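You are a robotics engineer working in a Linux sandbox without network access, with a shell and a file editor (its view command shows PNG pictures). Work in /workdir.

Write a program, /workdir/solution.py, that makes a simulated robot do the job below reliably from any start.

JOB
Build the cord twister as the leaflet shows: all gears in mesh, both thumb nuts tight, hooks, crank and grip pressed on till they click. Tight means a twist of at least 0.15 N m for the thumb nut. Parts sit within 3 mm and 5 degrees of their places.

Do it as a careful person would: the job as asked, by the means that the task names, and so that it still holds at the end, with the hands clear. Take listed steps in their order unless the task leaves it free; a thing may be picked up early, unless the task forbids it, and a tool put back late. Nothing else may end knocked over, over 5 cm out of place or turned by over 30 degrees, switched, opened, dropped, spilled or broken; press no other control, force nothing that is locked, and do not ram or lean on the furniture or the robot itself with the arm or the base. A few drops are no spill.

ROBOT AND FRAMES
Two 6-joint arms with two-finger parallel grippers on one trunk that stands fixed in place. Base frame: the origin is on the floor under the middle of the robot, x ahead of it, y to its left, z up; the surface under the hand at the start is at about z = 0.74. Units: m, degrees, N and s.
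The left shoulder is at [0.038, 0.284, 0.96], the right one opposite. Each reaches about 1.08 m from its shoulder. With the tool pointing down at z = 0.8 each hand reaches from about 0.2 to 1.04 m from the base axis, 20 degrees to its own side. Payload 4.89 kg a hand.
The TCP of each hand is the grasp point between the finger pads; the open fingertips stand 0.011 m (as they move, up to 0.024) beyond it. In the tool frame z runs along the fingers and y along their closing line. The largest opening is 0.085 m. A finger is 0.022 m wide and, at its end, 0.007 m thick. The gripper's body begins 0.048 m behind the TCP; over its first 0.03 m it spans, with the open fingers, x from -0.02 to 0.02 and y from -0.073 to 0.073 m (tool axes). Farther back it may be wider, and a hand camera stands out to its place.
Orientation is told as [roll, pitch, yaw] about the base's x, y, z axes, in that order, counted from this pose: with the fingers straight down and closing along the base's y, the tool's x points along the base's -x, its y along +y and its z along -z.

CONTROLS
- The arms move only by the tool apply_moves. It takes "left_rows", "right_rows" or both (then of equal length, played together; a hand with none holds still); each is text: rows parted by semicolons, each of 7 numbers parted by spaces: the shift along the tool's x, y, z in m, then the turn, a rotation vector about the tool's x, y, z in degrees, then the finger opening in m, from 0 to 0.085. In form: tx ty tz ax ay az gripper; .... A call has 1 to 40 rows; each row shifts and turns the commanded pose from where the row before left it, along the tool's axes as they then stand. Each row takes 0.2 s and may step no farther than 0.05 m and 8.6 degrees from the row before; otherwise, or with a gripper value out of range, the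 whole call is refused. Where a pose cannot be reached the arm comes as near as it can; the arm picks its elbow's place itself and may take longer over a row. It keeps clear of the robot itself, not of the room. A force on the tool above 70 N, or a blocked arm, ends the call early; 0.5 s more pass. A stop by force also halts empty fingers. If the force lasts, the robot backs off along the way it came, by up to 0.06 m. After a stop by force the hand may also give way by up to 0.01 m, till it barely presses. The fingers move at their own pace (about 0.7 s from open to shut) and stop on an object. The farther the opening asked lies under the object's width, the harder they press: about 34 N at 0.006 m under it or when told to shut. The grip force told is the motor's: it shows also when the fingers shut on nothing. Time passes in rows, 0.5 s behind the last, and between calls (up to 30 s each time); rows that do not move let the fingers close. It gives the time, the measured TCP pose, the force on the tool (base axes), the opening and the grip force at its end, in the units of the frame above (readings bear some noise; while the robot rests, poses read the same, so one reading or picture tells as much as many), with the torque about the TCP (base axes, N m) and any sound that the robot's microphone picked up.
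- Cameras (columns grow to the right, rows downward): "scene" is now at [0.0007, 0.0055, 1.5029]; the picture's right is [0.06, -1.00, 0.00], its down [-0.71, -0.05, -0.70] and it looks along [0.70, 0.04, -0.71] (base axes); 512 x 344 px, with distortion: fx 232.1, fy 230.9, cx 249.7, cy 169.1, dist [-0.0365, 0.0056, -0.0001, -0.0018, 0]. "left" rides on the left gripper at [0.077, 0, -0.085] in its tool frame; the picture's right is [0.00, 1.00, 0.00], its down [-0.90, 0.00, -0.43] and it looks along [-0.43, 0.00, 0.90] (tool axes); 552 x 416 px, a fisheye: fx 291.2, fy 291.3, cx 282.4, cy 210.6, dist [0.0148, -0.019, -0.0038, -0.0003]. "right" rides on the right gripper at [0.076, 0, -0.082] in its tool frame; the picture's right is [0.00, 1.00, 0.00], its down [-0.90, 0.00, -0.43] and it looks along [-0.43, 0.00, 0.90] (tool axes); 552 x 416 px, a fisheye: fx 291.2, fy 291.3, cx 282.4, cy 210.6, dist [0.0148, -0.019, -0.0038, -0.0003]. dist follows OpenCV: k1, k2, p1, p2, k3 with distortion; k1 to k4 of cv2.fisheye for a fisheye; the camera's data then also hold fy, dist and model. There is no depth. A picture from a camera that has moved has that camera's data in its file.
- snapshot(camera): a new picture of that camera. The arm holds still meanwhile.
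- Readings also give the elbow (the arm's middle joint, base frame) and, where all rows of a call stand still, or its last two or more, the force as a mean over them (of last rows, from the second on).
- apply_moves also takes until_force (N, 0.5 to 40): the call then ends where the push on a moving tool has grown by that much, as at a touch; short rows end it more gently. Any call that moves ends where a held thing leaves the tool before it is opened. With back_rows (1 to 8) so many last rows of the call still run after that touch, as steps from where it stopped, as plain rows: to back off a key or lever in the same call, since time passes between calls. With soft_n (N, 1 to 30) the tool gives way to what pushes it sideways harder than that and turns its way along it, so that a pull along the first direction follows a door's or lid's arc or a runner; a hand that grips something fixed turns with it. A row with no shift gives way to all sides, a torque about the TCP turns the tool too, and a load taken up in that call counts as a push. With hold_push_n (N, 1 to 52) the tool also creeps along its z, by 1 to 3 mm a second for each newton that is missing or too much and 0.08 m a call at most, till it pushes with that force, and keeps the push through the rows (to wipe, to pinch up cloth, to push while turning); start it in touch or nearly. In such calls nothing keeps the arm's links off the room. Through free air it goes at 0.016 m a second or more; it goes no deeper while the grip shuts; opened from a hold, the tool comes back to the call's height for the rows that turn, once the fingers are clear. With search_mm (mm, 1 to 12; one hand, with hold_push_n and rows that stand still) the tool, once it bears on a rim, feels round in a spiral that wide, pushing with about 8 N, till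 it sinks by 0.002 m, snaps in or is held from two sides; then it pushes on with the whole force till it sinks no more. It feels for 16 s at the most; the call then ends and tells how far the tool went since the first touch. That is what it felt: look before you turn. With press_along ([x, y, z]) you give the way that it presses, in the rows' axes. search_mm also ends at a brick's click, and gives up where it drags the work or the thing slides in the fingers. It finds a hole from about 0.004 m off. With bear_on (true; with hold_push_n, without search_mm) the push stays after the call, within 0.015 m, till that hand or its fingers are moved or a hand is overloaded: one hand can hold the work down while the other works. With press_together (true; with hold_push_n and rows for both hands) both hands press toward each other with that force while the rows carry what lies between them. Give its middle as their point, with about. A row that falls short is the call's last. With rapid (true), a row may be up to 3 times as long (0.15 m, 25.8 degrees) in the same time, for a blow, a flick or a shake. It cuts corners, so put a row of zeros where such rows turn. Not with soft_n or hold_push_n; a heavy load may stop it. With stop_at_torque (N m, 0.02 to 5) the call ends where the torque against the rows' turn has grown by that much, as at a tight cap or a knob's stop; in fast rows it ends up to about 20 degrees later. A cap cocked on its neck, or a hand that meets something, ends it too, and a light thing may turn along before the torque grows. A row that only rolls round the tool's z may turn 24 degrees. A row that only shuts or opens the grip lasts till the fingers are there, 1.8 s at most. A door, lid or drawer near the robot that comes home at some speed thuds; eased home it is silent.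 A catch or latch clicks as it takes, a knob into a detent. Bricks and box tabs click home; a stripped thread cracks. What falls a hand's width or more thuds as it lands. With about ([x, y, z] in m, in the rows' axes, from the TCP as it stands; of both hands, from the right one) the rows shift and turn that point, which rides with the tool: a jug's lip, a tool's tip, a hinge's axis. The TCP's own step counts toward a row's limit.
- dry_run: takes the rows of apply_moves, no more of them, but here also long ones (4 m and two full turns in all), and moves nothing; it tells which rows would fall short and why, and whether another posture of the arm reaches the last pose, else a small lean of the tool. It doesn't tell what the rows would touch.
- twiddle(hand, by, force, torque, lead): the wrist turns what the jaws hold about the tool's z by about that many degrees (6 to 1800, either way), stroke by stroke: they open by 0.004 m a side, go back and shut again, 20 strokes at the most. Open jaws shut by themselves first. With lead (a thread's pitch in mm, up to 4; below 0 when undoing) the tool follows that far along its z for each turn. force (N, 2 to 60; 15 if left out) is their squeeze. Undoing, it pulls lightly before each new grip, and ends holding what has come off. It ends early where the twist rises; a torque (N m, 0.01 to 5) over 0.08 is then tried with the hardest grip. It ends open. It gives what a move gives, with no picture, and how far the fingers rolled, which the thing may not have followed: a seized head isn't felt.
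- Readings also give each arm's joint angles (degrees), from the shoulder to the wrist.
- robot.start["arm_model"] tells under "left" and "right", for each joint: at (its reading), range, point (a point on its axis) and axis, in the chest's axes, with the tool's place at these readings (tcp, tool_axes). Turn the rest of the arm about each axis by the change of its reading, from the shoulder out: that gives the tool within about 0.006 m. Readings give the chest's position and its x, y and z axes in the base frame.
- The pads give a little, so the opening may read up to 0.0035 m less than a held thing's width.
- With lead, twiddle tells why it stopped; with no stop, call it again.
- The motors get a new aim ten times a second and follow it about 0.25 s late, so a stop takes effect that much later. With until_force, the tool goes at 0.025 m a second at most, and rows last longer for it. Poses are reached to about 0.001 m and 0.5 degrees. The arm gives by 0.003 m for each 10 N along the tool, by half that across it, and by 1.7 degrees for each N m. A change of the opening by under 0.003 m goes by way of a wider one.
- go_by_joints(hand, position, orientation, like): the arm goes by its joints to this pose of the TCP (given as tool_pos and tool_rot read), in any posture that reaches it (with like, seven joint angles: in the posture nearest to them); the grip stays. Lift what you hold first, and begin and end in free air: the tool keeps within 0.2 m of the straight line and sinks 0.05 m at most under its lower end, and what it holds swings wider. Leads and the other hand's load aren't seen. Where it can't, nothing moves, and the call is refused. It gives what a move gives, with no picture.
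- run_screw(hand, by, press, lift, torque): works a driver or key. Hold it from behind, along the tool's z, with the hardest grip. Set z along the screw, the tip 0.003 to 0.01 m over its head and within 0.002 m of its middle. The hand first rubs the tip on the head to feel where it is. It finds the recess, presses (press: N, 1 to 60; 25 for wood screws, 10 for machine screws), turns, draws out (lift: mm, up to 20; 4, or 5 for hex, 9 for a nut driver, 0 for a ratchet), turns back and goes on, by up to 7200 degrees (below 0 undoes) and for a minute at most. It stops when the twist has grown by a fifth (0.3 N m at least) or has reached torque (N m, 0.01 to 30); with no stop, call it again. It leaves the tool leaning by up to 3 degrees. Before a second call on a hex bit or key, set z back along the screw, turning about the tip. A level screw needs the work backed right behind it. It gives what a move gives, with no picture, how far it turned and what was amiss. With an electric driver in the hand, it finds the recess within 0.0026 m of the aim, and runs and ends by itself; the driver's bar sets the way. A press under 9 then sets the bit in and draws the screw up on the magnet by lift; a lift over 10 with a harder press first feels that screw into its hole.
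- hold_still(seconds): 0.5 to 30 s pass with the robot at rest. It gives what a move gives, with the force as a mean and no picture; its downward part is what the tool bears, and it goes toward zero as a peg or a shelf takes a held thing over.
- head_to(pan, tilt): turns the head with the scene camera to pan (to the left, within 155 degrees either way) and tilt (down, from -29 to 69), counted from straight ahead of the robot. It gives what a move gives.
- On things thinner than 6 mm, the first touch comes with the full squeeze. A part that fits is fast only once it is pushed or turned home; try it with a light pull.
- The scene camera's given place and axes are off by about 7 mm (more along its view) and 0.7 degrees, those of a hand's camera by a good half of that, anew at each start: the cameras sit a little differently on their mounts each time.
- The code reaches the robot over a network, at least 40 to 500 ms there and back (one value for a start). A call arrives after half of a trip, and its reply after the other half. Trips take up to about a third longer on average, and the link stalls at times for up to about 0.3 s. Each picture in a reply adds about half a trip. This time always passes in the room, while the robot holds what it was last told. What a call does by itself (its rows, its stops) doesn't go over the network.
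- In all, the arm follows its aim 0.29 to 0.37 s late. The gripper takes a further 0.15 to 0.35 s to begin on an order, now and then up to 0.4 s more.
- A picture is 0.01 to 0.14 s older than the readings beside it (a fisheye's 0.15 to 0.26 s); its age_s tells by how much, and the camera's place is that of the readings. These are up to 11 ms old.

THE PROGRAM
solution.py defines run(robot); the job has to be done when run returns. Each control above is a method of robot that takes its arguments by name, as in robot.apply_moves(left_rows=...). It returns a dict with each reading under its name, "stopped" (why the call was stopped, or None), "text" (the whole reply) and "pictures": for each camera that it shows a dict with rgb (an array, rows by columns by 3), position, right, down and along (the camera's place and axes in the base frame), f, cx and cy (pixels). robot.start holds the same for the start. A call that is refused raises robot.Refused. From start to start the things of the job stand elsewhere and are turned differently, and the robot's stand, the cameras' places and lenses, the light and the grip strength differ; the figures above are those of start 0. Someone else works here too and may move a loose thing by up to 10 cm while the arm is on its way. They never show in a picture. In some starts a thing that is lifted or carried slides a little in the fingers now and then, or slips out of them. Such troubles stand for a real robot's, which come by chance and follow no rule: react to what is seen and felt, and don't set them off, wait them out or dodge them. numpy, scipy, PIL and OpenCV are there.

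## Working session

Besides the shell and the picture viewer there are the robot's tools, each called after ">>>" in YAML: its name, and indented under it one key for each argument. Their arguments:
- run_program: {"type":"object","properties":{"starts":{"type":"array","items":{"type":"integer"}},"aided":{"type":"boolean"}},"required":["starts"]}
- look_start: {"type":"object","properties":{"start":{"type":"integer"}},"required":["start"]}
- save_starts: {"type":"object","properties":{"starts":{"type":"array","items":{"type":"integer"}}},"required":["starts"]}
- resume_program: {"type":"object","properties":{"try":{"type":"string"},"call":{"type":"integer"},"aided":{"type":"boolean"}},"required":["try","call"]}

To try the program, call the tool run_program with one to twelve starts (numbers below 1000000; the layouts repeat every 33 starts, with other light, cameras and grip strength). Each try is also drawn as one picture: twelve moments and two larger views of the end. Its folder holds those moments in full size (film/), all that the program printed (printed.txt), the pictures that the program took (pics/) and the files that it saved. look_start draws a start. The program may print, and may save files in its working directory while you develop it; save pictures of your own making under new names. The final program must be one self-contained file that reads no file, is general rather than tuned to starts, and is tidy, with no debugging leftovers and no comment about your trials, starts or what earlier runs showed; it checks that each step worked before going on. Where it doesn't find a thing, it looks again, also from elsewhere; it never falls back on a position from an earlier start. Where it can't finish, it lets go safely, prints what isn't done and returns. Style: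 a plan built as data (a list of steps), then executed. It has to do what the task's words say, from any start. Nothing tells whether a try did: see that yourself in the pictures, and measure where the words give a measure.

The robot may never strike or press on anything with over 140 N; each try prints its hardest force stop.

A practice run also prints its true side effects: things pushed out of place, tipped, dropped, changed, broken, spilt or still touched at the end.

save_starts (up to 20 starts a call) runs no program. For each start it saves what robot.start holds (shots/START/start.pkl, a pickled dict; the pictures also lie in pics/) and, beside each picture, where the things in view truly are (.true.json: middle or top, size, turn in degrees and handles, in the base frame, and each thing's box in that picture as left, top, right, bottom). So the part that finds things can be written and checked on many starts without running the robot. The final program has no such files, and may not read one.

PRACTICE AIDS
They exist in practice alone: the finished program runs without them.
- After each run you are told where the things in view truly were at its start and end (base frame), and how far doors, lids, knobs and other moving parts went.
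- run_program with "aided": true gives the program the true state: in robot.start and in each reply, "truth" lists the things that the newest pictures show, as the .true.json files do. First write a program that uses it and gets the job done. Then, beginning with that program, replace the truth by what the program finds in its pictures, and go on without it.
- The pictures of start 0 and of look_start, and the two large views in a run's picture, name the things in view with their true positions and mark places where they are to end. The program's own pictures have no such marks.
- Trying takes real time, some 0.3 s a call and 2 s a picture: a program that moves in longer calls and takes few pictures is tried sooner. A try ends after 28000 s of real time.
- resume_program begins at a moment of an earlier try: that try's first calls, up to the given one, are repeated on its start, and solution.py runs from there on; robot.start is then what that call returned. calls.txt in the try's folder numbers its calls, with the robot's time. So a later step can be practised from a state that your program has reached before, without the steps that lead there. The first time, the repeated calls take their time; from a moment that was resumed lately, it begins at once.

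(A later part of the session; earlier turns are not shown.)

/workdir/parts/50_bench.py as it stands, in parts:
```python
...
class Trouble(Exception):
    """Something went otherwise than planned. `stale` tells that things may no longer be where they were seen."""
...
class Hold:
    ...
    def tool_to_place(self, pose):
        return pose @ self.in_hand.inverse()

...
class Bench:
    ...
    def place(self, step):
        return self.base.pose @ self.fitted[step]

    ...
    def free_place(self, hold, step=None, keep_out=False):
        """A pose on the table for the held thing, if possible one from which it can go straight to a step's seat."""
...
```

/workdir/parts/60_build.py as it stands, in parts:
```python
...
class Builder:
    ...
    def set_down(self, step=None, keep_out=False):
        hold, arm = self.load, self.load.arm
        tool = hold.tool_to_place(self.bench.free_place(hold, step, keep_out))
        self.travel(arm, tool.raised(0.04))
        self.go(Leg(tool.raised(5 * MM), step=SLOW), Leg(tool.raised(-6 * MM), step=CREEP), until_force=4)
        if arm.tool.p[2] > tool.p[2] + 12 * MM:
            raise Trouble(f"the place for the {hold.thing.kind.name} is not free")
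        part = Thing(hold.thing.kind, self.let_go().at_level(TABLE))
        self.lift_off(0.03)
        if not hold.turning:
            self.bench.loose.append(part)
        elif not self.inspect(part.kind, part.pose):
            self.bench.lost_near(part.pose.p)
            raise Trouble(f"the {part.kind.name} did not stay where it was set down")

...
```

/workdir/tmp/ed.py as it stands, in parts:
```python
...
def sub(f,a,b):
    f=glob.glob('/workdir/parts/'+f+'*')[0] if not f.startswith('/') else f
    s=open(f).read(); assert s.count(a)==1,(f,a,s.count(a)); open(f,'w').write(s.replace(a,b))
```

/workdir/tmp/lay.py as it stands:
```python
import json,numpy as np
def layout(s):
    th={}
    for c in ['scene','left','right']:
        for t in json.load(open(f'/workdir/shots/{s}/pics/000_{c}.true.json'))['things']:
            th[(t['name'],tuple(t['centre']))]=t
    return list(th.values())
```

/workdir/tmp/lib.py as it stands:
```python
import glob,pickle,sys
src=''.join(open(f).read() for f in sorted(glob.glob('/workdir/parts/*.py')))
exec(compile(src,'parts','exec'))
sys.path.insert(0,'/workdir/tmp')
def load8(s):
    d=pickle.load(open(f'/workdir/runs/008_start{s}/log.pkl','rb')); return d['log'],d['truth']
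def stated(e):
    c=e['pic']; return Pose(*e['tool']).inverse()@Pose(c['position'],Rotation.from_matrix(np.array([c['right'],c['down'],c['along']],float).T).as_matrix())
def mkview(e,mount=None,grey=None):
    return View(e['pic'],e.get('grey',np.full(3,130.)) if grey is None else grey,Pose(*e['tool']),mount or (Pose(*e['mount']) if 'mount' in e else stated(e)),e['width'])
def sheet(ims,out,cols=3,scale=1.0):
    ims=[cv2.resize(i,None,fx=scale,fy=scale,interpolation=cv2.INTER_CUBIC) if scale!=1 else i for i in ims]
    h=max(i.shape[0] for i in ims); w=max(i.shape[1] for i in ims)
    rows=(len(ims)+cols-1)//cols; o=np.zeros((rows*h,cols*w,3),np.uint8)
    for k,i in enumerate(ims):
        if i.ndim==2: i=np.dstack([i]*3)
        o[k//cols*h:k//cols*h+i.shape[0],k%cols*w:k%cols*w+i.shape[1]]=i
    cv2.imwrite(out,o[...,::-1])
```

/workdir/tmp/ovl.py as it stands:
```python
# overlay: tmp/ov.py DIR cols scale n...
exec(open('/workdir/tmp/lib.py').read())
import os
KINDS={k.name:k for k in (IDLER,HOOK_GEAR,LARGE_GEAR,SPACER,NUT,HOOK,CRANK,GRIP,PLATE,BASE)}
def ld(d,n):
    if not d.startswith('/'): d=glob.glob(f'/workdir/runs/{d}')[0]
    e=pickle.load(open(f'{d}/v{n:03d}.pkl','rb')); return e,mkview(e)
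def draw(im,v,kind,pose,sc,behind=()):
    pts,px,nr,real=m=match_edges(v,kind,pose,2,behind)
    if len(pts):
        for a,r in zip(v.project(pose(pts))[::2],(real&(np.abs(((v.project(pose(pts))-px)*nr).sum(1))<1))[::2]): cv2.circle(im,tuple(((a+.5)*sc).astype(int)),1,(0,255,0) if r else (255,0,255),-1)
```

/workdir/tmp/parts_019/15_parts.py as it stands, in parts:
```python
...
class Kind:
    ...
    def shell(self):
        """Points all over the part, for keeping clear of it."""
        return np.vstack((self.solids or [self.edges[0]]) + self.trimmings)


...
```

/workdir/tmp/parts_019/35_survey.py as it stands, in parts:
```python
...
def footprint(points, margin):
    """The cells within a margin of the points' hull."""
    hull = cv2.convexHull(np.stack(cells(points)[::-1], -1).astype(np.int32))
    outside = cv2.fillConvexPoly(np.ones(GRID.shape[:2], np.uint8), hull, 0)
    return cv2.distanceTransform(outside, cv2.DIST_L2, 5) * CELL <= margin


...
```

```bash
cd /workdir; grep -n "" runs/021_start53/texts.txt | sed -n 1,6p | cut -c1-300; grep -n -E "^(== |--|#)? ?13[0-4]\b" runs/021_start53/texts.txt | head; sed -n 60,62p runs/021_start53/log.txt | cut -c1-500; grep SURVEY runs/021_start53/log.txt | cut -c1-600
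```

```text
1:#1 apply_moves {'left_rows': 9}
2:time_s: 2.9
3:left_tool_pos: [0.55, 0.4988, 0.9995]
4:left_tool_rot: [-0.2, 0.0, 0.0]
5:left_force: [0.6, -0.4, 0.1]
6:left_wrist_torque: [-0.03, 0.05, -0.02]
891:#130 apply_moves {'left_rows': 3}
901:#131 apply_moves {'left_rows': 34}
910:#132 go_by_joints {'hand': 'left', 'position': [0.7198237851248109, -0.11993501782365289, 0.8148000000000002], 'orientation': [0.0, -0.09999999999999377, -20.242294297984984]}
919:#133 apply_moves {'left_rows': 17, 'until_force': 4}
929:#134 apply_moves {'left_rows': 7}
 133  275 TROUBLE the place for the hook gear is not free
 157  328 SURVEY 12 [('plate', 922, 250), ('pacer', 763, -415), ('pacer', 642, -493), ('b nut', 760, -475), ('b nut', 725, -231), (' hook', 925, -435), (' grip', 885, -339), (' hook', 866, -466), ('crank', 820, -335), (' gear', 753, 245), (' hook', 683, -305), (' hook', 650, -45)]
 164  365  let go [639.7 399.8 739.9] lean 0 twist 10
  46   75 SURVEY 17 [('plate', 923, 249), ('pacer', 643, -493), ('b nut', 726, -231), (' grip', 885, -338), ('b nut', 761, -476), (' hook', 925, -435), ('pacer', 763, -415), (' gear', 780, 408), (' hook', 866, -466), ('crank', 820, -334), (' hook', 650, -46), (' gear', 732, -27), (' gear', 689, 77), (' hook', 683, -305), (' gear', 753, 245), (' gear', 788, 174), (' gear', 719, 151)]
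 157  328 SURVEY 12 [('plate', 922, 250), ('pacer', 763, -415), ('pacer', 642, -493), ('b nut', 760, -475), ('b nut', 725, -231), (' hook', 925, -435), (' grip', 885, -339), (' hook', 866, -466), ('crank', 820, -335), (' gear', 753, 245), (' hook', 683, -305), (' hook', 650, -45)]
 194  428 SURVEY 14 [('plate', 924, 250), ('pacer', 642, -494), ('pacer', 763, -415), ('b nut', 726, -231), ('b nut', 761, -476), (' grip', 886, -338), (' hook', 651, -46), (' hook', 925, -435), (' hook', 866, -466), ('crank', 820, -334), (' hook', 683, -305), (' gear', 640, 400), (' gear', 752, 244), (' gear', 735, -111)]
```

```bash
cd /workdir; cat tmp/ov.py | head -50; ls runs/021_start53 | head -80
```

```text
exec(open('/workdir/tmp/ovl.py').read())
if 1:
    cols=int(sys.argv[2]); sc=float(sys.argv[3]); ims=[]
    for n in sys.argv[4:]:
        d=sys.argv[1]
        if ':' in n: s,n=n.split(':'); d=f'{d}_start{s}'
        e,v=ld(d,int(n)); im=cv2.resize(e['pic']['rgb'],None,fx=sc,fy=sc,interpolation=cv2.INTER_CUBIC)
        if not os.environ.get('RAW'):
            if e.get('base'): draw(im,v,BASE,Pose(*e['base']),sc)
            if e.get('load'): draw(im,v,KINDS[e['load'][0]],v.tool@Pose(*e['load'][1]),sc)
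        if os.environ.get('CROP'): a,b,c,dd=(int(int(x)*sc) for x in os.environ['CROP'].split(',')); im=im[b:dd,a:c]
        im=np.ascontiguousarray(im[::-1,::-1]); cv2.putText(im,f"{d[-7:]} {n} {e['tag']}",(5,20),0,0.6,(0,255,0),2); ims.append(im)
    sheet(ims,'/workdir/tmp/m.png',cols)
calls.txt
film
film.png
log.txt
pics
printed.txt
solution.py
texts.txt
v005.pkl
v007.pkl
v009.pkl
v011.pkl
v016.pkl
v018.pkl
v020.pkl
v022.pkl
v025.pkl
v027.pkl
v029.pkl
v031.pkl
v033.pkl
v038.pkl
v040.pkl
v042.pkl
v044.pkl
v046.pkl
v049.pkl
v056.pkl
v061.pkl
v075.pkl
v080.pkl
v083.pkl
v089.pkl
v092.pkl
v097.pkl
v100.pkl
v106.pkl
v109.pkl
v114.pkl
v117.pkl
v123.pkl
v128.pkl
v140.pkl
v142.pkl
v144.pkl
v146.pkl
v151.pkl
v153.pkl
v155.pkl
v157.pkl
v168.pkl
v170.pkl
v172.pkl
v174.pkl
v179.pkl
v181.pkl
v183.pkl
v185.pkl
v188.pkl
v190.pkl
v192.pkl
v194.pkl
v199.pkl
v212.pkl
v217.pkl
v220.pkl
v226.pkl
v231.pkl
v244.pkl
v249.pkl
v252.pkl
v258.pkl
v261.pkl
v266.pkl
v269.pkl
v275.pkl
v278.pkl
v283.pkl
v286.pkl
v292.pkl
```

```bash
cd /workdir; sed -n 901,945p runs/021_start53/texts.txt | cut -c1-300; grep -n -E "^#16[0-4] " runs/021_start53/texts.txt; cd tmp; RAW=1 python3 ov.py 021_start53 2 1.3 123 128 140 146
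```

```text
#131 apply_moves {'left_rows': 34}
time_s: 272.4
left_tool_pos: [0.7192, -0.1208, 0.815]
left_tool_rot: [-0.1, 0.0, -20.4]
left_force: [0.1, -1.2, -1.0]
left_wrist_torque: [-0.01, -0.04, -0.02]
left_width: 0.0154
left_grasp_force: 37.0

#132 go_by_joints {'hand': 'left', 'position': [0.7198237851248109, -0.11993501782365289, 0.8148000000000002], 'orientation': [0.0, -0.09999999999999377, -20.242294297984984]}
time_s: 273.4
left_tool_pos: [0.7201, -0.1203, 0.8146]
left_tool_rot: [0.0, 0.0, -20.3]
left_force: [0.6, -0.4, 0.0]
left_wrist_torque: [-0.03, 0.02, 0.0]
left_width: 0.0154
left_grasp_force: 36.7

#133 apply_moves {'left_rows': 17, 'until_force': 4}
time_s: 275.0
left_tool_pos: [0.7192, -0.1193, 0.8044]
left_tool_rot: [0.0, 0.1, -20.3]
left_force: [0.3, 0.2, 1.3]
left_wrist_torque: [-0.02, 0.01, 0.01]
left_width: 0.0154
left_grasp_force: 36.9
stopped in row 5 (left hand): the force on the tool changed by as much as was asked; the commanded pose now lies on the row's line, as far along as the tool got

#134 apply_moves {'left_rows': 7}
time_s: 277.4
left_tool_pos: [0.7194, -0.1211, 0.8152]
left_tool_rot: [-0.1, 0.0, -20.3]
left_force: [0.8, 0.1, -1.4]
left_wrist_torque: [0.01, 0.01, 0.0]
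left_width: 0.0154
left_grasp_force: 36.8

#135 go_by_joints {'hand': 'left', 'position': [0.7198237851248109, -0.11993501782365289, 0.8148000000000002], 'orientation': [0.0, -0.09999999999999377, -20.242294297984984]}
time_s: 278.4
left_tool_pos: [0.7201, -0.1199, 0.815]
left_tool_rot: [-0.1, 0.0, -20.3]
left_force: [0.2, -0.1, 0.1]
left_wrist_torque: [0.01, 0.04, -0.03]
left_width: 0.0154
left_grasp_force: 37.0
1098:#160 apply_moves {'left_rows': 21}
1107:#161 go_by_joints {'hand': 'left', 'position': [0.6398251154494176, 0.39993151818162415, 0.8148000000000002], 'orientation': [0.0, -0.09999999999999377, 21.384466931512232]}
1116:#162 apply_moves {'left_rows': 17, 'until_force': 4}
1126:#163 apply_moves {'left_rows': 1}
1136:#164 apply_moves {'left_rows': 3}
```

View /workdir/tmp/m.png

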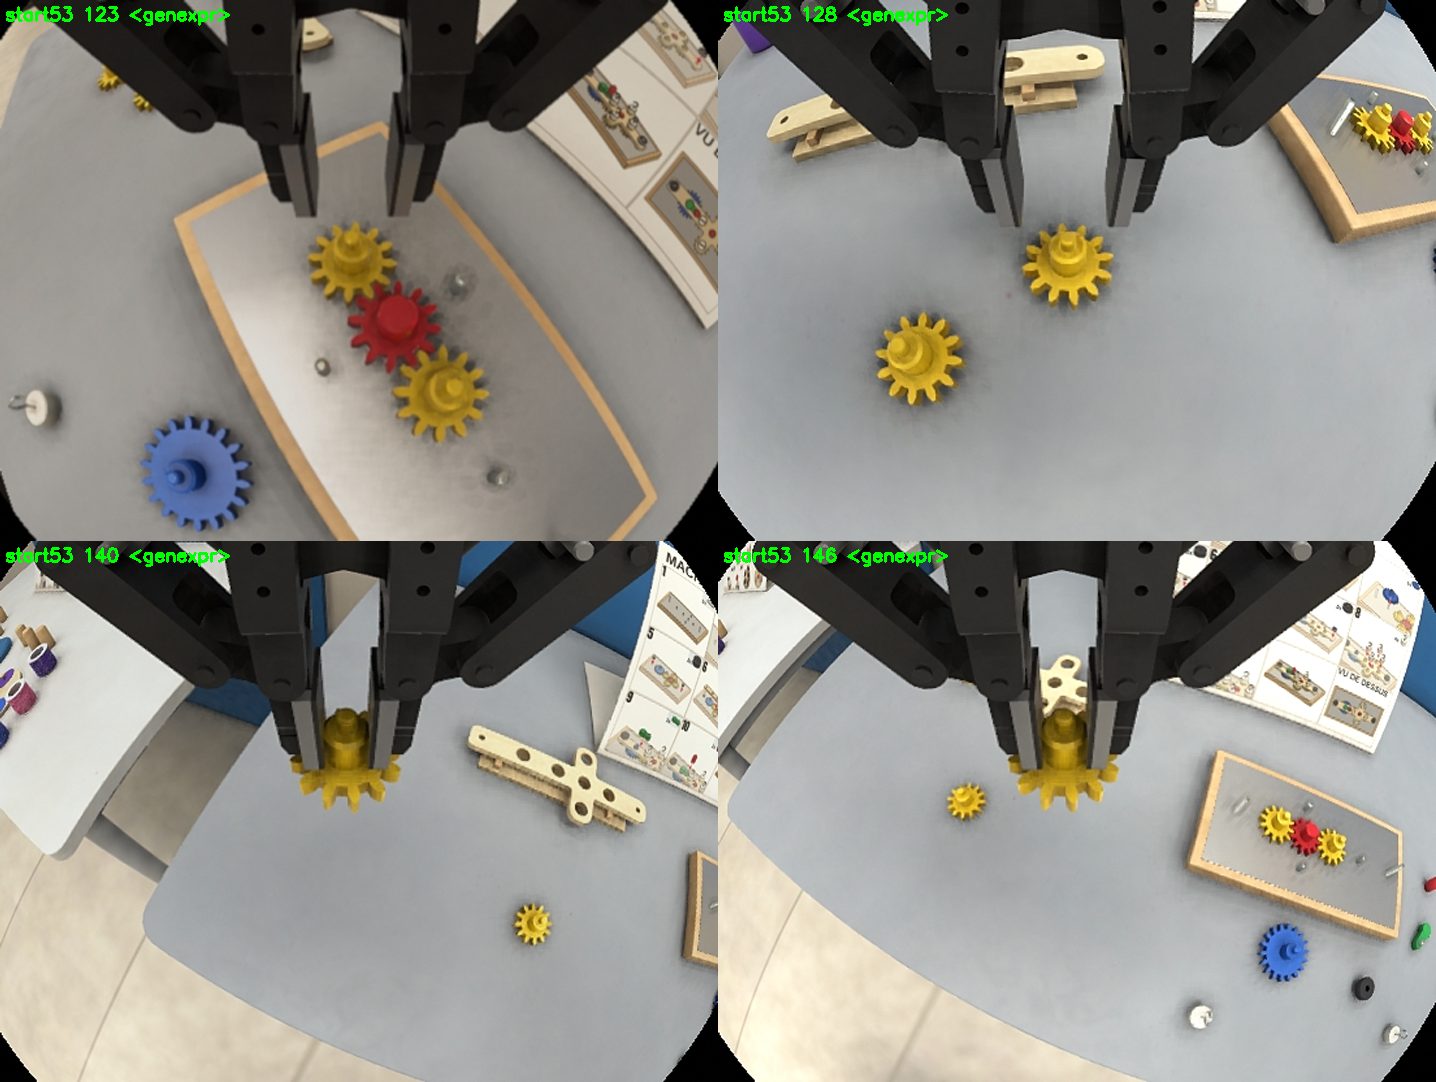

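```bash
cd /workdir; cp -r parts tmp/parts_021; cat parts/00_head.py parts/10_geometry.py parts/18_plan.py; grep -n -A12 "^def footprint" parts/*.py; cat tmp/ed.py
```

```text
"""Builds the cord twister: finds the parts with the hand cameras, then works through the leaflet's steps."""

import copy
import itertools
import math
from dataclasses import dataclass, field

import cv2
import numpy as np
from scipy.spatial.transform import Rotation


# ------------------------------------------------------------------ geometry

MM = 0.001
UP = np.array([0.0, 0.0, 1.0])
TOOL_DOWN = np.diag([-1.0, 1.0, -1.0])


def turn(vector):
    """Rotation matrix of a rotation vector given in degrees."""
    return cv2.Rodrigues(np.radians(np.asarray(vector, float)))[0]


def turn_vector(matrix):
    return Rotation.from_matrix(matrix).as_rotvec(degrees=True)


def wrap(angle, period=360.0):
    return (angle + period / 2) % period - period / 2


def bearing(vector):
    return math.degrees(math.atan2(vector[1], vector[0]))


def gap(a, b):
    """Distance between two points, seen from above."""
    return math.hypot(a[0] - b[0], a[1] - b[1])


class Pose:
    """A place p and a rotation R."""

    def __init__(self, p=(0, 0, 0), R=None):
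        self.p = np.array(p, float)
        self.R = np.eye(3) if R is None else R

    @staticmethod
    def flat(x, y, z, yaw=0.0):
        return Pose((x, y, z), turn((0, 0, yaw)))

    def __matmul__(self, other):
        return Pose(self(other.p), self.R @ other.R)

    def __call__(self, points):
        return np.asarray(points, float) @ self.R.T + self.p

    def inverse(self):
        return Pose(-self.R.T @ self.p, self.R.T)

    def shifted(self, shift):
        return Pose(self.p + shift, self.R)

    def raised(self, height):
        return self.shifted(UP * height)

    def at_level(self, z):
        return self.raised(z - self.p[2])

    def nudged(self, step):
        """Shifted by step[:3] (mm) and turned in place by step[3:] (degrees), in the outer axes."""
        return Pose(self.p + step[:3] * MM, turn(step[3:]) @ self.R)

    @property
    def yaw(self):
        return bearing(self.R[:, 0])

    @property
    def tilt(self):
        return math.degrees(math.acos(np.clip(self.R[2, 2], -1, 1)))


def tool_axes(yaw, lean=0.0):
    """Tool pointing down, turned by yaw, with its fingers swung away from the camera by lean."""
    return turn((0, 0, yaw)) @ turn((0, -lean, 0)) @ TOOL_DOWN


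def tool_yaw(R):
    return bearing(np.cross(R[:, 1], UP))


# ------------------------------------------------------------------ the leaflet

@dataclass(eq=False)
class Step:
    """One part to fit: its spot and level on the base, how far above that it meets its pin (mm), how it is made
    fast, and the earlier step whose part it meshes with or sits on."""
    kind: Kind
    spot: tuple
    level: float
    entry: float
    finish: str = "rest"
    mate: object = None


IDLER_STEP = Step(IDLER, IDLER_PIN, 0, 12)
HOOK_GEAR_STEPS = [Step(HOOK_GEAR, pin, 0, 12, mate=IDLER_STEP) for pin in HOOK_PINS]
CRANK_STEP = Step(CRANK, LARGE_PIN, 22.7, 7.3, "click")
PLAN = [
    IDLER_STEP,
    *HOOK_GEAR_STEPS,
    Step(LARGE_GEAR, LARGE_PIN, 0, 12, mate=HOOK_GEAR_STEPS[0]),
    *[Step(SPACER, stud, 0, 31.2) for stud in STUDS],
    Step(PLATE, (0, 0), 9.5, 21.7),
    *[Step(NUT, stud, 17.5, 13.7, "screw") for stud in STUDS],
    *[Step(HOOK, pin, 22.7, 7.3, "click") for pin in HOOK_PINS],
    CRANK_STEP,
    Step(GRIP, (LARGE_PIN[0] + CRANK_ARM, 0), 34.7, 7.5, "click", CRANK_STEP),
]
THREAD_PITCH = 1.0
THREAD_START = 5.8 * MM
NUT_TORQUE = 0.25
parts/35_survey.py:70:def footprint(points, margin):
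parts/35_survey.py-71-    """The cells within a margin of the points' hull."""
parts/35_survey.py-72-    hull = cv2.convexHull(np.stack(cells(points)[::-1], -1).astype(np.int32))
parts/35_survey.py-73-    outside = cv2.fillConvexPoly(np.ones(GRID.shape[:2], np.uint8), hull, 0)
parts/35_survey.py-74-    return cv2.distanceTransform(outside, cv2.DIST_L2, 5) * CELL <= margin
parts/35_survey.py-75-
parts/35_survey.py-76-
parts/35_survey.py-77-def depth_in(area):
parts/35_survey.py-78-    """How far each cell lies inside an area (or, below zero, outside it)."""
parts/35_survey.py-79-    inside, outside = (cv2.distanceTransform(side.astype(np.uint8), cv2.DIST_L2, 5) for side in (area, ~area))
parts/35_survey.py-80-    return (inside - outside) * CELL
parts/35_survey.py-81-
parts/35_survey.py-82-
import glob
def sub(f,a,b):
    f=glob.glob('/workdir/parts/'+f+'*')[0] if not f.startswith('/') else f
    s=open(f).read(); assert s.count(a)==1,(f,a,s.count(a)); open(f,'w').write(s.replace(a,b))
```

```bash
cd /workdir; cat parts/15_parts.py parts/17_gripper.py; cat tmp/sab.py | head -60
```

```text
# ------------------------------------------------------------------ the kit (sizes in mm)

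def drum(*profile, at=(0, 0)):
    """Convex turned solid from (radius, height) pairs."""
    angle = np.linspace(0, 2 * np.pi, 40, endpoint=False)
    return np.vstack([np.c_[at[0] + r * np.cos(angle), at[1] + r * np.sin(angle), np.full(40, z)]
                      for r, z in profile]) * MM


def block(xs, ys, zs):
    return np.array([(x, y, z) for x in xs for y in ys for z in zs], float) * MM


def face(a, b, z):
    """Points all over a level rectangle."""
    return block(np.linspace(-a, a, a // 4), np.linspace(-b, b, b // 4), [z])


def gear(teeth, spigot):
    pitch = 1.5 * teeth
    tooth = np.vstack([block([pitch + r], (-w, w), (0, 7.5)) for r, w in ((-4.7, 1.8), (-0.4, 2.0), (2.6, 0.7))])
    solids = [drum((pitch - 3.7, 0), (pitch - 3.7, 7.5)), drum((7.9, 7.5), (7.9, 21.5), (6.7, 22.7))]
    solids += [tooth @ turn((0, 0, 360 * k / teeth)).T for k in range(teeth)]
    return solids + [drum((3.2, 22.7), (3.2, 29.2), (2.4, 30))] * spigot


def straight_edge(start, end, z):
    """Samples (point, normal) of a level edge that has its material on the left."""
    start, end = np.array(start, float), np.array(end, float)
    length = np.linalg.norm(end - start)
    along = (end - start) / length
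    return [((*(start + along * s), z), (along[1], -along[0], 0)) for s in np.arange(1.5, length - 1, 2.0)]


def round_edge(centre, radius, z, side):
    """Samples of a level circle with the material inside (side 1) or outside (side -1)."""
    count = int(radius * 2 * np.pi / 1.3) + 2
    return [((centre[0] + radius * math.cos(a), centre[1] + radius * math.sin(a), z),
             (side * math.cos(a), side * math.sin(a), 0)) for a in np.linspace(0, 2 * np.pi, count, endpoint=False)]


def edge_table(samples):
    points, normals = (np.array(column, float) for column in zip(*samples))
    return points * MM, normals


def rectangle_edges(a, b, z, way):
    corners = [(a, b), (-a, b), (-a, -b), (a, -b)][::way]
    return [s for k in range(4) for s in straight_edge(corners[k - 1], corners[k], z)]


TABLE = 0.74
REST_HEIGHT = 16 * MM
SHEET_HEIGHT = 21.8 * MM
CROSS = 25.0
IDLER_PIN = (CROSS, 0)
HOOK_PINS = [(CROSS - 36, 0), (CROSS + 36, 0), (CROSS, 36), (CROSS, -36)]
LARGE_PIN = (CROSS - 81, 0)
PINS = [IDLER_PIN, *HOOK_PINS, LARGE_PIN]
STUDS = [(-107, 0), (107, 0)]
PIN_ROW = sorted(u for u, v in PINS + STUDS if v == 0)
CRANK_ARM = 25.0


def plate_edges(bar=15.0, arm=15.0):
    samples = []
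    for s in (1, -1):
        for a, b in (((113, bar), (CROSS + arm + 3, bar)), ((CROSS + arm, bar + 3), (CROSS + arm, 40)),
                     ((CROSS - arm, 40), (CROSS - arm, bar + 3)), ((CROSS - arm - 3, bar), (-113, bar))):
            samples += straight_edge(*[(x, s * y) for x, y in (a, b)][::s], 8)
        samples += straight_edge((s * 121, -s * 7), (s * 121, s * 7), 8)
    for holes, radius in ((PINS, 8.55), (STUDS, 3.45)):
        samples += [s for hole in holes for s in round_edge(hole, radius, 8, -1)]
    return edge_table(samples)


@dataclass
class Grasp:
    """Where the fingers close: the part's width there, heights at which it has that width, the spot on the part,
    and the tool's yaws on it (None for any)."""
    width: float
    band: tuple
    spot: tuple = (0, 0)
    yaws: tuple = None


@dataclass(eq=False)
class Kind:
    """What a part looks like and how it is held. Its origin is the middle of its underside."""
    name: str
    tint: str
    radius: float
    height: float
    solids: list = None
    edges: tuple = None
    period: float = 0.0
    tip_height: float = 0.0
    grasps: list = None
    rim_grasps: list = field(default_factory=list)
    on_table: object = None
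    trimmings: list = field(default_factory=list)

    @property
    def middle(self):
        return np.vstack(self.solids or [self.edges[0]]).mean(0)

    def shell(self):
        """Points all over the part, for keeping clear of it."""
        return np.vstack((self.solids or [self.edges[0]]) + self.trimmings)


def gear_kind(name, tint, teeth, spigot):
    radius = (1.5 * teeth + 2.6) * MM
    return Kind(name, tint, radius, (30 if spigot else 22.7) * MM, gear(teeth, spigot), period=360 / teeth,
                tip_height=10.5 * MM, grasps=[Grasp(16 * MM, (14, 19))], rim_grasps=[Grasp(2 * radius, (2.5, 5))])


IDLER = gear_kind("idler gear", "red", 12, False)
HOOK_GEAR = gear_kind("hook gear", "yellow", 12, True)
LARGE_GEAR = gear_kind("large gear", "blue", 18, True)
SPACER = Kind("spacer", "dark", 8 * MM, 9.5 * MM, [drum((7.4, 0), (7.9, 0.5), (7.9, 9), (7.4, 9.5))],
              tip_height=2 * MM, grasps=[Grasp(16 * MM, (3, 6.5))])
NUT = Kind("thumb nut", "dark", 13 * MM, 14 * MM, [drum((12.8, 5), (12.8, 13.5)), drum((7.5, 0), (7.5, 5))],
           tip_height=3 * MM, grasps=[Grasp(26 * MM, (7.5, 11))])
HOOK = Kind("cord hook", "any", 10.5 * MM, 37 * MM, [drum((9.3, 0), (10.4, 1.2), (10.4, 13.5))],
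            tip_height=3 * MM, grasps=[Grasp(21 * MM, (4, 11))], trimmings=[drum((9, 28), (5, 37))],
            on_table=Kind("top of a cord hook", "white", 10.5 * MM, 14 * MM, [drum((10.5, 13.5))]))
CRANK = Kind("crank", "green", 32 * MM, 20 * MM,
             [drum((10.2, 0), (10.2, 12)), np.vstack([drum((6.5, 0), (6.5, 12), at=(x, 0)) for x in (0, CRANK_ARM)])],
             period=360, tip_height=2.5 * MM, trimmings=[drum((3, 20), at=(CRANK_ARM, 0))],
             grasps=[Grasp(21 * MM, (3, 9), yaws=(0, 180)), Grasp(42 * MM, (3, 9), (10.6, 0), (90, -90))])
GRIP = Kind("crank grip", "red", 8 * MM, 27.2 * MM, [drum((6.3, 0), (8, 8), (8, 21.4), (5.2, 27.2))],
            tip_height=7 * MM, grasps=[Grasp(16 * MM, (10.5, 18))])
PLATE_BLOCKS = [block((-121, 121), (-15, 15), (0, 8)), block((CROSS - 15, CROSS + 15), (-52, 52), (0, 8))]
PLATE = Kind("cross plate", "pale", 122 * MM, 8 * MM, edges=plate_edges(), period=360, tip_height=1.5 * MM,
             trimmings=[face(118, 12, 8), *PLATE_BLOCKS], grasps=[Grasp(30 * MM, (6,), (-7, 0), (0, 180))]
             + [Grasp(30 * MM, (6,), (CROSS, v), (90, -90)) for v in (36, -36)])
PLATE_REST = Kind("rest of the plate", "pale", 98 * MM, REST_HEIGHT, edges=edge_table(rectangle_edges(97, 24, 16, 1)),
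                  trimmings=[face(92, 19, 16)])
BASE = Kind("base", "wood", 157 * MM, 32 * MM, period=360, tip_height=2 * MM,
            edges=edge_table(rectangle_edges(130, 62, 0, -1) + rectangle_edges(139.6, 69.7, -1.2, 1)),
            trimmings=[face(132, 62, -1.2)] + [drum((3, 12), at=pin) for pin in PINS]
            + [drum((3, 11), (3, 21), (3, 31.2), at=stud) for stud in STUDS],
            grasps=[Grasp((b - a + 5.5) * MM, (), ((a + b) / 2, 0), (90, -90)) for a, b in zip(PIN_ROW, PIN_ROW[1:])])


# ------------------------------------------------------------------ the gripper

def finger_length(width):
    """How far the fingertips stand beyond the TCP at an opening."""
    return float(np.interp(width, (0, 0.015, 0.026, 0.04, 0.06, 0.085), (0.024, 0.0243, 0.0238, 0.0224, 0.0187, 0.011)))


def fingertip_level(tool, width):
    return tool([(x, 0, finger_length(width)) for x in (-11 * MM, 11 * MM)])[:, 2].min()


def gripper_solids(width):
    """The fingers and the gripper's body in the tool's axes."""
    w, tip = width / 2 / MM, finger_length(width) / MM
    solids = [block((-38, 38), (-45, 45), (-60, -75)), block((-20, 20), (-73, 73), (-48, -75))]
    for s in (1, -1):
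        knuckle = block((-15, 15), (s * w, s * (w + 25)), (tip - 36, tip - 52))
        solids += [block((-11, 11), (s * w, s * (w + 7.5)), (tip, tip - 38)),
                   np.vstack([block((-8, 8), (s * (w + 6), s * (w + 10)), [tip - 8]), knuckle]),
                   np.vstack([knuckle, block((-20, 20), (s * 8, s * 70), [-60])])]
    return solids


def clearance(tool, shut, opening, points):
    """The least distance from points to the hand, with its fingers anywhere between two widths."""
    x, y, z = (tool.inverse()(points) / MM).T
    above_tips = finger_length(shut) / MM - z
    half_x = np.interp(above_tips, (0, 38, 70, 100, 105), (11, 12, 20, 20, 58))
    outer = np.minimum(opening / 2 / MM + np.interp(above_tips, (0, 6, 7, 46, 95), (7.5, 7.5, 13, 32, 60)), 75)
    inner = np.where(above_tips < 65, shut / 2 / MM, 0)
    fingers = np.max([np.abs(x) - half_x, np.abs(y) - outer, inner - np.abs(y), -3 * above_tips], 0)
    camera = np.max([np.abs(x - 78) - 17, np.abs(y) - 25, z + 84], 0)
    return min(fingers.min(), camera.min()) * MM

# ---- saboteur
SAB_P=0.45
_getattr=Spy.__getattr__
SAB={'rng':None,'seen':set()}
def sab_getattr(s,name):
    call=_getattr(s,name)
    if name!='apply_moves': return call
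    def moves(**k):
        b=BLD
        if SAB['rng'] is None: SAB['rng']=np.random.default_rng(int(abs(s.start['left_tool_pos'][0])*1e4)+SAB_SEED)
        rng=SAB['rng']; key=next(iter(k)); rows=k[key].split(';')
        if b and b.load and not b.load.turning and b.load.thing.kind is not BASE and len(k)==1 and len(rows)>8 and len(b.done) not in SAB['seen'] and len(b.done)<17:
            SAB['seen'].add(len(b.done))
            if rng.random()<SAB_ODDS.get(b.load.thing.kind.name,SAB_P):
                n=int(rng.integers(4,len(rows)-1)); w=b.load.grasp.width+.012
                rows=rows[:n]+[' '.join(r.split()[:6]+['%.4f'%w]) for r in rows[n:n+3]]
                say('SABOTAGE',b.load.thing.kind.name,'row',n)
                call(**{key:';'.join(rows+['0 0 0 0 0 0 %.4f'%w]*2)})
                rep=call(**{key:'0 0 0 0 0 0 0;0 0 0 0 0 0 0'}); rep['stopped']='the held thing left the tool'
                return rep
        return call(**k)
    return moves
Spy.__getattr__=sab_getattr
SAB_SEED=0
SAB_ODDS={'idler gear':.3,'hook gear':.3,'large gear':.5,'spacer':.3,'cross plate':.8,'thumb nut':.7,'cord hook':.6,'crank':.8,'crank grip':.8}
```

```bash
cd /workdir/tmp; python3 - <<'E'
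from ed import sub
sub('60','''        tool = hold.tool_to_place(self.bench.free_place(hold, step, keep_out))
''','''        place = self.bench.free_place(hold, step, keep_out)
        tool = hold.tool_to_place(place)
''')
sub('60','''            raise Trouble(f"the place for the {hold.thing.kind.name} is not free")
''','''            self.bench.table &= ~footprint(place(hold.thing.kind.shell()), 0.03)
            raise Trouble(f"the place for the {hold.thing.kind.name} is not free")
''')
E
cat mock.py
```

```text
# a kinematic stand-in with drawn pictures, to shake out logic errors
exec(open('/workdir/tmp/lib.py').read())
from lay import layout
import copy,time,io,contextlib
np.set_printoptions(precision=3,suppress=True,linewidth=200)
KINDS={k.name:k for k in (IDLER,HOOK_GEAR,LARGE_GEAR,SPACER,NUT,HOOK,CRANK,GRIP,PLATE)}
COL={IDLER:(170,30,35),HOOK_GEAR:(200,160,25),LARGE_GEAR:(30,70,160),SPACER:(30,30,32),NUT:(38,38,40),HOOK:(150,150,150),CRANK:(35,120,55),GRIP:(170,30,35),PLATE:(200,180,135)}
class Refused(Exception): pass
class Mock:
    Refused=Refused
    def __init__(s,n,events=()):
        s.rng=np.random.default_rng(n); st=pickle.load(open(f'/workdir/shots/{n}/start.pkl','rb')); s.start=st; s.t=0; s.calls=0; s.notes=[]; s.events=list(events); s.n=n
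        s.things=[]; s.on={}; s.turns={}
        for t in layout(n):
            p=Pose.flat(*t['centre'][:2],TABLE,t['yaw'])
            if t['name']=='twister base': s.base=Thing(BASE,p.raised(SHEET_HEIGHT))
            elif t['name']=='cross plate': s.things.append(Thing(PLATE,p.raised(.016))); s.rest=Thing(PLATE_REST,p)
            else: s.things.append(Thing(KINDS[t['name']],p))
        for k in KINDS.values():
            while sum(t.kind is k for t in s.things)<sum(x.kind is k for x in PLAN):
                p=Pose.flat(s.rng.uniform(.6,1.0),s.rng.uniform(-.55,.05),TABLE,s.rng.uniform(0,360))
                if s.free(p.p,.05): s.things.append(Thing(k,p))
        s.front=min(.575,min(t.pose.p[0] for t in s.things)-.01)
        s.geo={h:Arm(s,h) for h in ('left','right')}
        s.cmd={h:a.tool for h,a in s.geo.items()}; s.tool=dict(s.cmd); s.w={h:.085 for h in s.geo}; s.held={h:None for h in s.geo}
        s.mount={h:a.mount.nudged(s.rng.normal(0,1,6)*(2,2,4,.3,.3,.3)) for h,a in s.geo.items()}
        s.rays={}; s.minclear=(1,None); s.picks=0; s.shots=0
        for h in s.geo: st['pictures'][h]['rgb']=s.render(h)
    def free(s,p,m,skip=None):
        return not footprint(s.base.shell(),m)[cells(p)] and all(np.linalg.norm(t.shell()[:,:2]-p[:2],axis=1).min()>m for t in s.things+[s.rest] if t is not skip)
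    def render(s,h):
        pic=s.start['pictures'][h]; big=dict(pic); big.update(rgb=np.zeros((2,2,3)),f=pic['f']*2,fy=pic['fy']*2,cx=pic['cx']*2+.5,cy=pic['cy']*2+.5)
        v=View(big,1,s.tool[h],s.mount[h],s.w[h]); H,W=pic['rgb'].shape[:2]; im=np.full((2*H,2*W,3),(175,160,140),np.uint8)
        def poly(corners,c):
            pts=np.vstack([np.linspace(a,b,40) for a,b in zip(corners,np.roll(corners,-1,0))]); cv2.fillPoly(im,[np.round(v.project(pts)*16).astype(np.int32)],c,shift=4)
        def solid(p,c): cv2.fillConvexPoly(im,cv2.convexHull(np.round(v.project(p)*16).astype(np.int32)),c,shift=4)
        rect=lambda a,b,z,u=0:np.array([(u+a,b,z),(u-a,b,z),(u-a,-b,z),(u+a,-b,z)])*MM
        def box(pose,a,b,z0,z1,c,u=0):
            lo,hi=pose(rect(a,b,z0,u)),pose(rect(a,b,z1,u))
            for k in range(4): poly(np.array([lo[k-1],lo[k],hi[k],hi[k-1]]),c)
            poly(hi,c)
        poly(np.array([(s.front,-.7,TABLE),(1.3,-.7,TABLE),(1.3,.6,TABLE),(s.front,.6,TABLE)]),(126,128,131))
        box(s.rest.pose,95,22,0,16,(170,150,115))
        b=s.base.pose; box(b,139.6,69.7,-21.8,-1.2,(180,140,95)); poly(b(rect(130,62,0)),(140,140,141))
        for pin in PINS+STUDS: solid(b(drum((2.7,0),(2.7,12 if pin in PINS else 31),at=pin)),(95,95,95))
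        held=[x[0] for x in s.held.values() if x]
        for t in sorted(s.things,key=lambda t:(t in held,round(t.pose.p[2],3),-np.linalg.norm(t.pose.p-v.eye.p))):
            if t.kind is PLATE:
                under=im.copy(); box(t.pose,121,15,0,8,COL[PLATE]); box(t.pose,15,52,0,8,COL[PLATE],25)
                for pin in PINS+STUDS: solid(t.pose(drum((8.55 if pin in PINS else 3.45,8),at=pin)),(110,105,95))
            else:
                for x in t.kind.solids: solid(t.pose(x),COL[t.kind])
                if t.kind is HOOK: solid(t.pose(drum((10.5,13.5))),(205,205,205))
        for x in gripper_solids(s.w[h]): solid(s.tool[h](x),(45,43,42))
        im=cv2.GaussianBlur(cv2.resize(im,(W,H),interpolation=cv2.INTER_AREA),(0,0),.6)
        return np.clip(im+s.rng.normal(0,1.5,im.shape),0,255).astype(np.uint8)
    def reply(s,stopped=None,text=''):
        s.calls+=1; s.t+=.8; r=dict(stopped=stopped,text=text,time_s=s.t)
        for h in s.geo:
            r[h+'_tool_pos']=s.tool[h].p.copy(); r[h+'_tool_rot']=Rotation.from_matrix(s.tool[h].R@TOOL_DOWN).as_euler('xyz',degrees=True); r[h+'_width']=s.w[h]; r[h+'_joint angles']=[0]*7; r[h+'_force']=[0,0,0]; r[h+'_grasp_force']=0
        return r
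    def snapshot(s,camera):
        s.shots+=1; r=s.reply(); r['pictures']={camera:dict(s.start['pictures'][camera],rgb=s.render(camera))}; return r
    def seat(s,st): return s.base.pose((*(np.array(st.spot)*MM),st.level*MM)) if st.kind is not GRIP else [t for t in s.things if t.kind is CRANK][0].pose((.025,0,.012))
    def floor(s,t):
        if t.kind is BASE: return t.pose.p[2],None
        for st in PLAN:
            if st.kind is t.kind and st not in s.on and gap(s.seat(st),t.pose.p)<.008:
                z=s.seat(st)[2]
                return (z+(THREAD_START if st.kind is NUT else 0),st) if gap(s.seat(st),t.pose.p)<.0009 else (z+st.entry*MM,None)
        return (TABLE+.016 if t.kind is PLATE and gap(t.pose.p,s.rest.pose.p)<.02 else TABLE),None
    def shift_base(s,new):
        d=new@s.base.pose.inverse(); s.base.pose=new
        for t in s.on.values(): t.pose=d@t.pose
    def put(s,h,pose):
        s.cmd[h]=pose; s.tool[h]=pose; force=0; sound=''
        if s.held[h]:
            t,ih=s.held[h]; p=pose@ih
            if t is s.base: s.shift_base(Pose.flat(*p.p[:2],TABLE+SHEET_HEIGHT,p.yaw))
            else:
                before=t.pose.p[2]; t.pose=p; z,st=s.floor(t); d=z-p.p[2]
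                if 0<d<.006: s.tool[h]=pose.raised(d); t.pose=p.raised(d); force=d*3300
                if st and st.finish=='click' and before-z>.001>=t.pose.p[2]-z: sound='heard: snap'
        own=s.held[h][0] if s.held[h] else None; tool=s.tool[h]
        for t in s.things+[s.base,s.rest]:
            if t is own or gap(t.pose.p,tool.p)>.25: continue
            c=clearance(tool,s.w[h],s.w[h],t.shell())
            inside=gap(t.pose.p,tool((0,0,.024)))<.02 or t.kind in (PLATE,BASE) and c>-.004
            if c<.001 and not inside: s.notes.append(f'call {s.calls}: hand {c*1000:.1f} from {t.kind.name}')
            if own and t is not s.base and t not in s.on.values() and not (own.kind is PLATE and t is s.rest) and not (own is s.base and t in s.on.values()):
                a,b=own.shell()[::3],t.shell()[::3]
                if a[:,2].min()-(.02 if own is s.base else 0)<b[:,2].max() and np.linalg.norm(a[:,None,:2]-b[None,:,:2],axis=2).min()<.004: s.notes.append(f'call {s.calls}: {own.kind.name} hits {t.kind.name}')
        o='left' if h=='right' else 'right'
        if gap(tool.p,s.tool[o].p)<.25: s.notes.append(f'call {s.calls}: hands near {tool.p} {s.tool[o].p}')
        return force,sound
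    def grip(s,h,w):
        if s.held[h]:
            if w>s.w[h]+.001:
                t=s.held[h][0]; s.held[h]=None; s.w[h]=w
                if t is not s.base:
                    z,st=s.floor(t)
                    if t.pose.p[2]-z>.002: s.notes.append(f'{t.kind.name} dropped {t.pose.p[2]-z:.3f}')
                    t.pose=Pose.flat(*t.pose.p[:2],z,t.pose.yaw)
                    if st:
                        s.on[st]=t
                        if st.mate and st.kind.period:
                            m=s.on[st.mate]; ph=bearing(t.pose.p-m.pose.p); na,nb=360/m.kind.period,360/t.kind.period
                            e=wrap(ph+180-(180-na*(ph-m.pose.yaw))/nb-t.pose.yaw,t.kind.period)
                            if abs(e)>3: s.notes.append(f'mesh off {e:.1f}')
                        if st.kind.period==360 and abs(wrap(t.pose.yaw-s.base.pose.yaw))>1: s.notes.append(f'{st.kind.name} yaw off')
            return
        if w<s.w[h]:
            for t in s.things+[s.base]:
                for g in t.kind.grasps:
                    q=s.tool[h].inverse()(t.pose((g.spot[0]*MM,g.spot[1]*MM,t.kind.tip_height)))
                    if abs(q[0])<.011 and abs(q[1])<.006 and abs(q[2]-.024)<.006 and w<g.width<s.w[h] and t not in s.on.values():
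                        s.held[h]=(t,(s.tool[h].inverse()@t.pose).shifted((0,-q[1],0))); s.w[h]=g.width; s.picks+=1; return
        s.w[h]=w
    def happen(s,h):
        for e in list(s.events):
            if e(s,h): s.events.remove(e)
    def apply_moves(s,left_rows=None,right_rows=None,until_force=None,hold_push_n=None,search_mm=None):
        h='left' if left_rows else 'right'; rows=np.array([r.split() for r in (left_rows or right_rows).split(';')],float); text=''
        if len(rows)>40 or np.linalg.norm(rows[:,:3],axis=1).max()>.05 or np.linalg.norm(rows[:,3:6],axis=1).max()>8.6 or rows[:,6].max()>.085: raise Refused('rows')
        if hold_push_n:
            t=s.held[h][0]; st=min((x for x in PLAN if x.kind is t.kind),key=lambda x:gap(s.seat(x),t.pose.p)); d=s.seat(st)-t.pose.p; s.t+=5; s.notes.append('search' if search_mm else 'push')
            if search_mm and gap(d,(0,0))<.004: text=s.put(h,s.tool[h].shifted(d+UP*THREAD_START*(st.kind is NUT)))[1]
            s.cmd[h]=s.tool[h]; return s.reply('sank',text)
        for r in rows:
            pose=s.cmd[h]@Pose(r[:3],turn(r[3:6])); s.t+=max(.2,np.linalg.norm(r[:3])/.025 if until_force else 0)
            if s.geo[h].spare_reach(pose)<0 or abs(s.geo[h].twist(pose))>175: s.notes.append(f'call {s.calls}: short {pose.p} {s.geo[h].twist(pose):.0f}'); return s.reply(None,'falls short')
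            f,snd=s.put(h,pose); text+=snd; s.grip(h,r[6]); s.happen(h)
            if until_force and f>until_force: s.cmd[h]=s.tool[h]; return s.reply('force',text)
        return s.reply(None,text)
    def go_by_joints(s,hand,position,orientation,like):
        pose=Pose(position,Rotation.from_euler('xyz',orientation,degrees=True).as_matrix()@TOOL_DOWN)
        if s.geo[hand].spare_reach(pose)<0: s.notes.append('gbj refused'); raise Refused('reach')
        s.put(hand,pose); s.t+=.4; return s.reply()
    def twiddle(s,hand,by,force,torque,lead):
        t=min((t for t in s.things if t.kind is NUT),key=lambda t:gap(t.pose.p,s.tool[hand].p)); s.t+=66; s.w[hand]=.039
        if gap(t.pose.p,s.tool[hand].p)>.01: s.w[hand]=0; return s.reply('the grip shut on nothing')
        z=s.base.pose.p[2]+.0175; t.pose=t.pose.at_level(max(z,t.pose.p[2]-.0025))
        return s.reply('the twist at the wrist rose to the torque asked for' if t.pose.p[2]<=z+1e-6 else None)
def mover(kind,dist=.08):
    def e(s,h):
        for t in ([s.base] if kind is BASE else s.things):
            if t.kind is kind and t not in s.on.values() and not s.held[h] and gap(t.pose.p,s.tool[h].p)<.05 and s.tool[h].p[2]<.89 and s.picks>0 or t is s.base and s.picks==4:
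                for _ in range(200):
                    a=s.rng.uniform(0,7); p=t.pose.shifted(dist*np.array([math.cos(a),math.sin(a),0]))
                    if kind is BASE:
                        if not any(footprint(p(BASE.shell()),.01)[cells(x.shell())].any() for x in s.things+[s.rest] if x not in s.on.values() and x.pose.p[2]<.76): s.shift_base(p); return True
                    elif s.free(p.p,.04,t) and .59<p.p[0]<1.02: t.pose=p; return True
                return True
    return e
def slipper(kind,out):
    def e(s,h):
        if s.held[h] and s.held[h][0].kind is kind and s.held[h][0].pose.p[2]>.785:
            t,ih=s.held[h]
            if out: s.held[h]=None; s.w[h]=0; t.pose=Pose.flat(*t.pose.p[:2]+.01,TABLE,t.pose.yaw)
            else: s.held[h]=(t,Pose((.002,0,.003))@Pose((0,0,.02),turn((0,4,0)))@Pose((0,0,-.02))@ih)
            return True
    return e
if __name__=='__main__':
    ev=os.environ.get('EV') if (os:=__import__('os')) else None
    for n in map(int,sys.argv[1:]):
        t0=time.time(); m=Mock(n,eval(ev) if ev else ()); b0=m.base.pose.p.copy()
        try: run(m)
        except Exception:
            import traceback; traceback.print_exc()
        seen=[]; [seen.append(x) for x in m.notes if x.split(':')[-1][:6]+x[-8:] not in [y.split(':')[-1][:6]+y[-8:] for y in seen] or ':' not in x]
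        print(f'== {n}: on {len(m.on)} picks {m.picks} shots {m.shots} calls {m.calls} sim {m.t:.0f} base moved {m.base.pose.p[:2]-b0[:2]} cpu {time.time()-t0:.0f}',seen[:14],flush=True)
```

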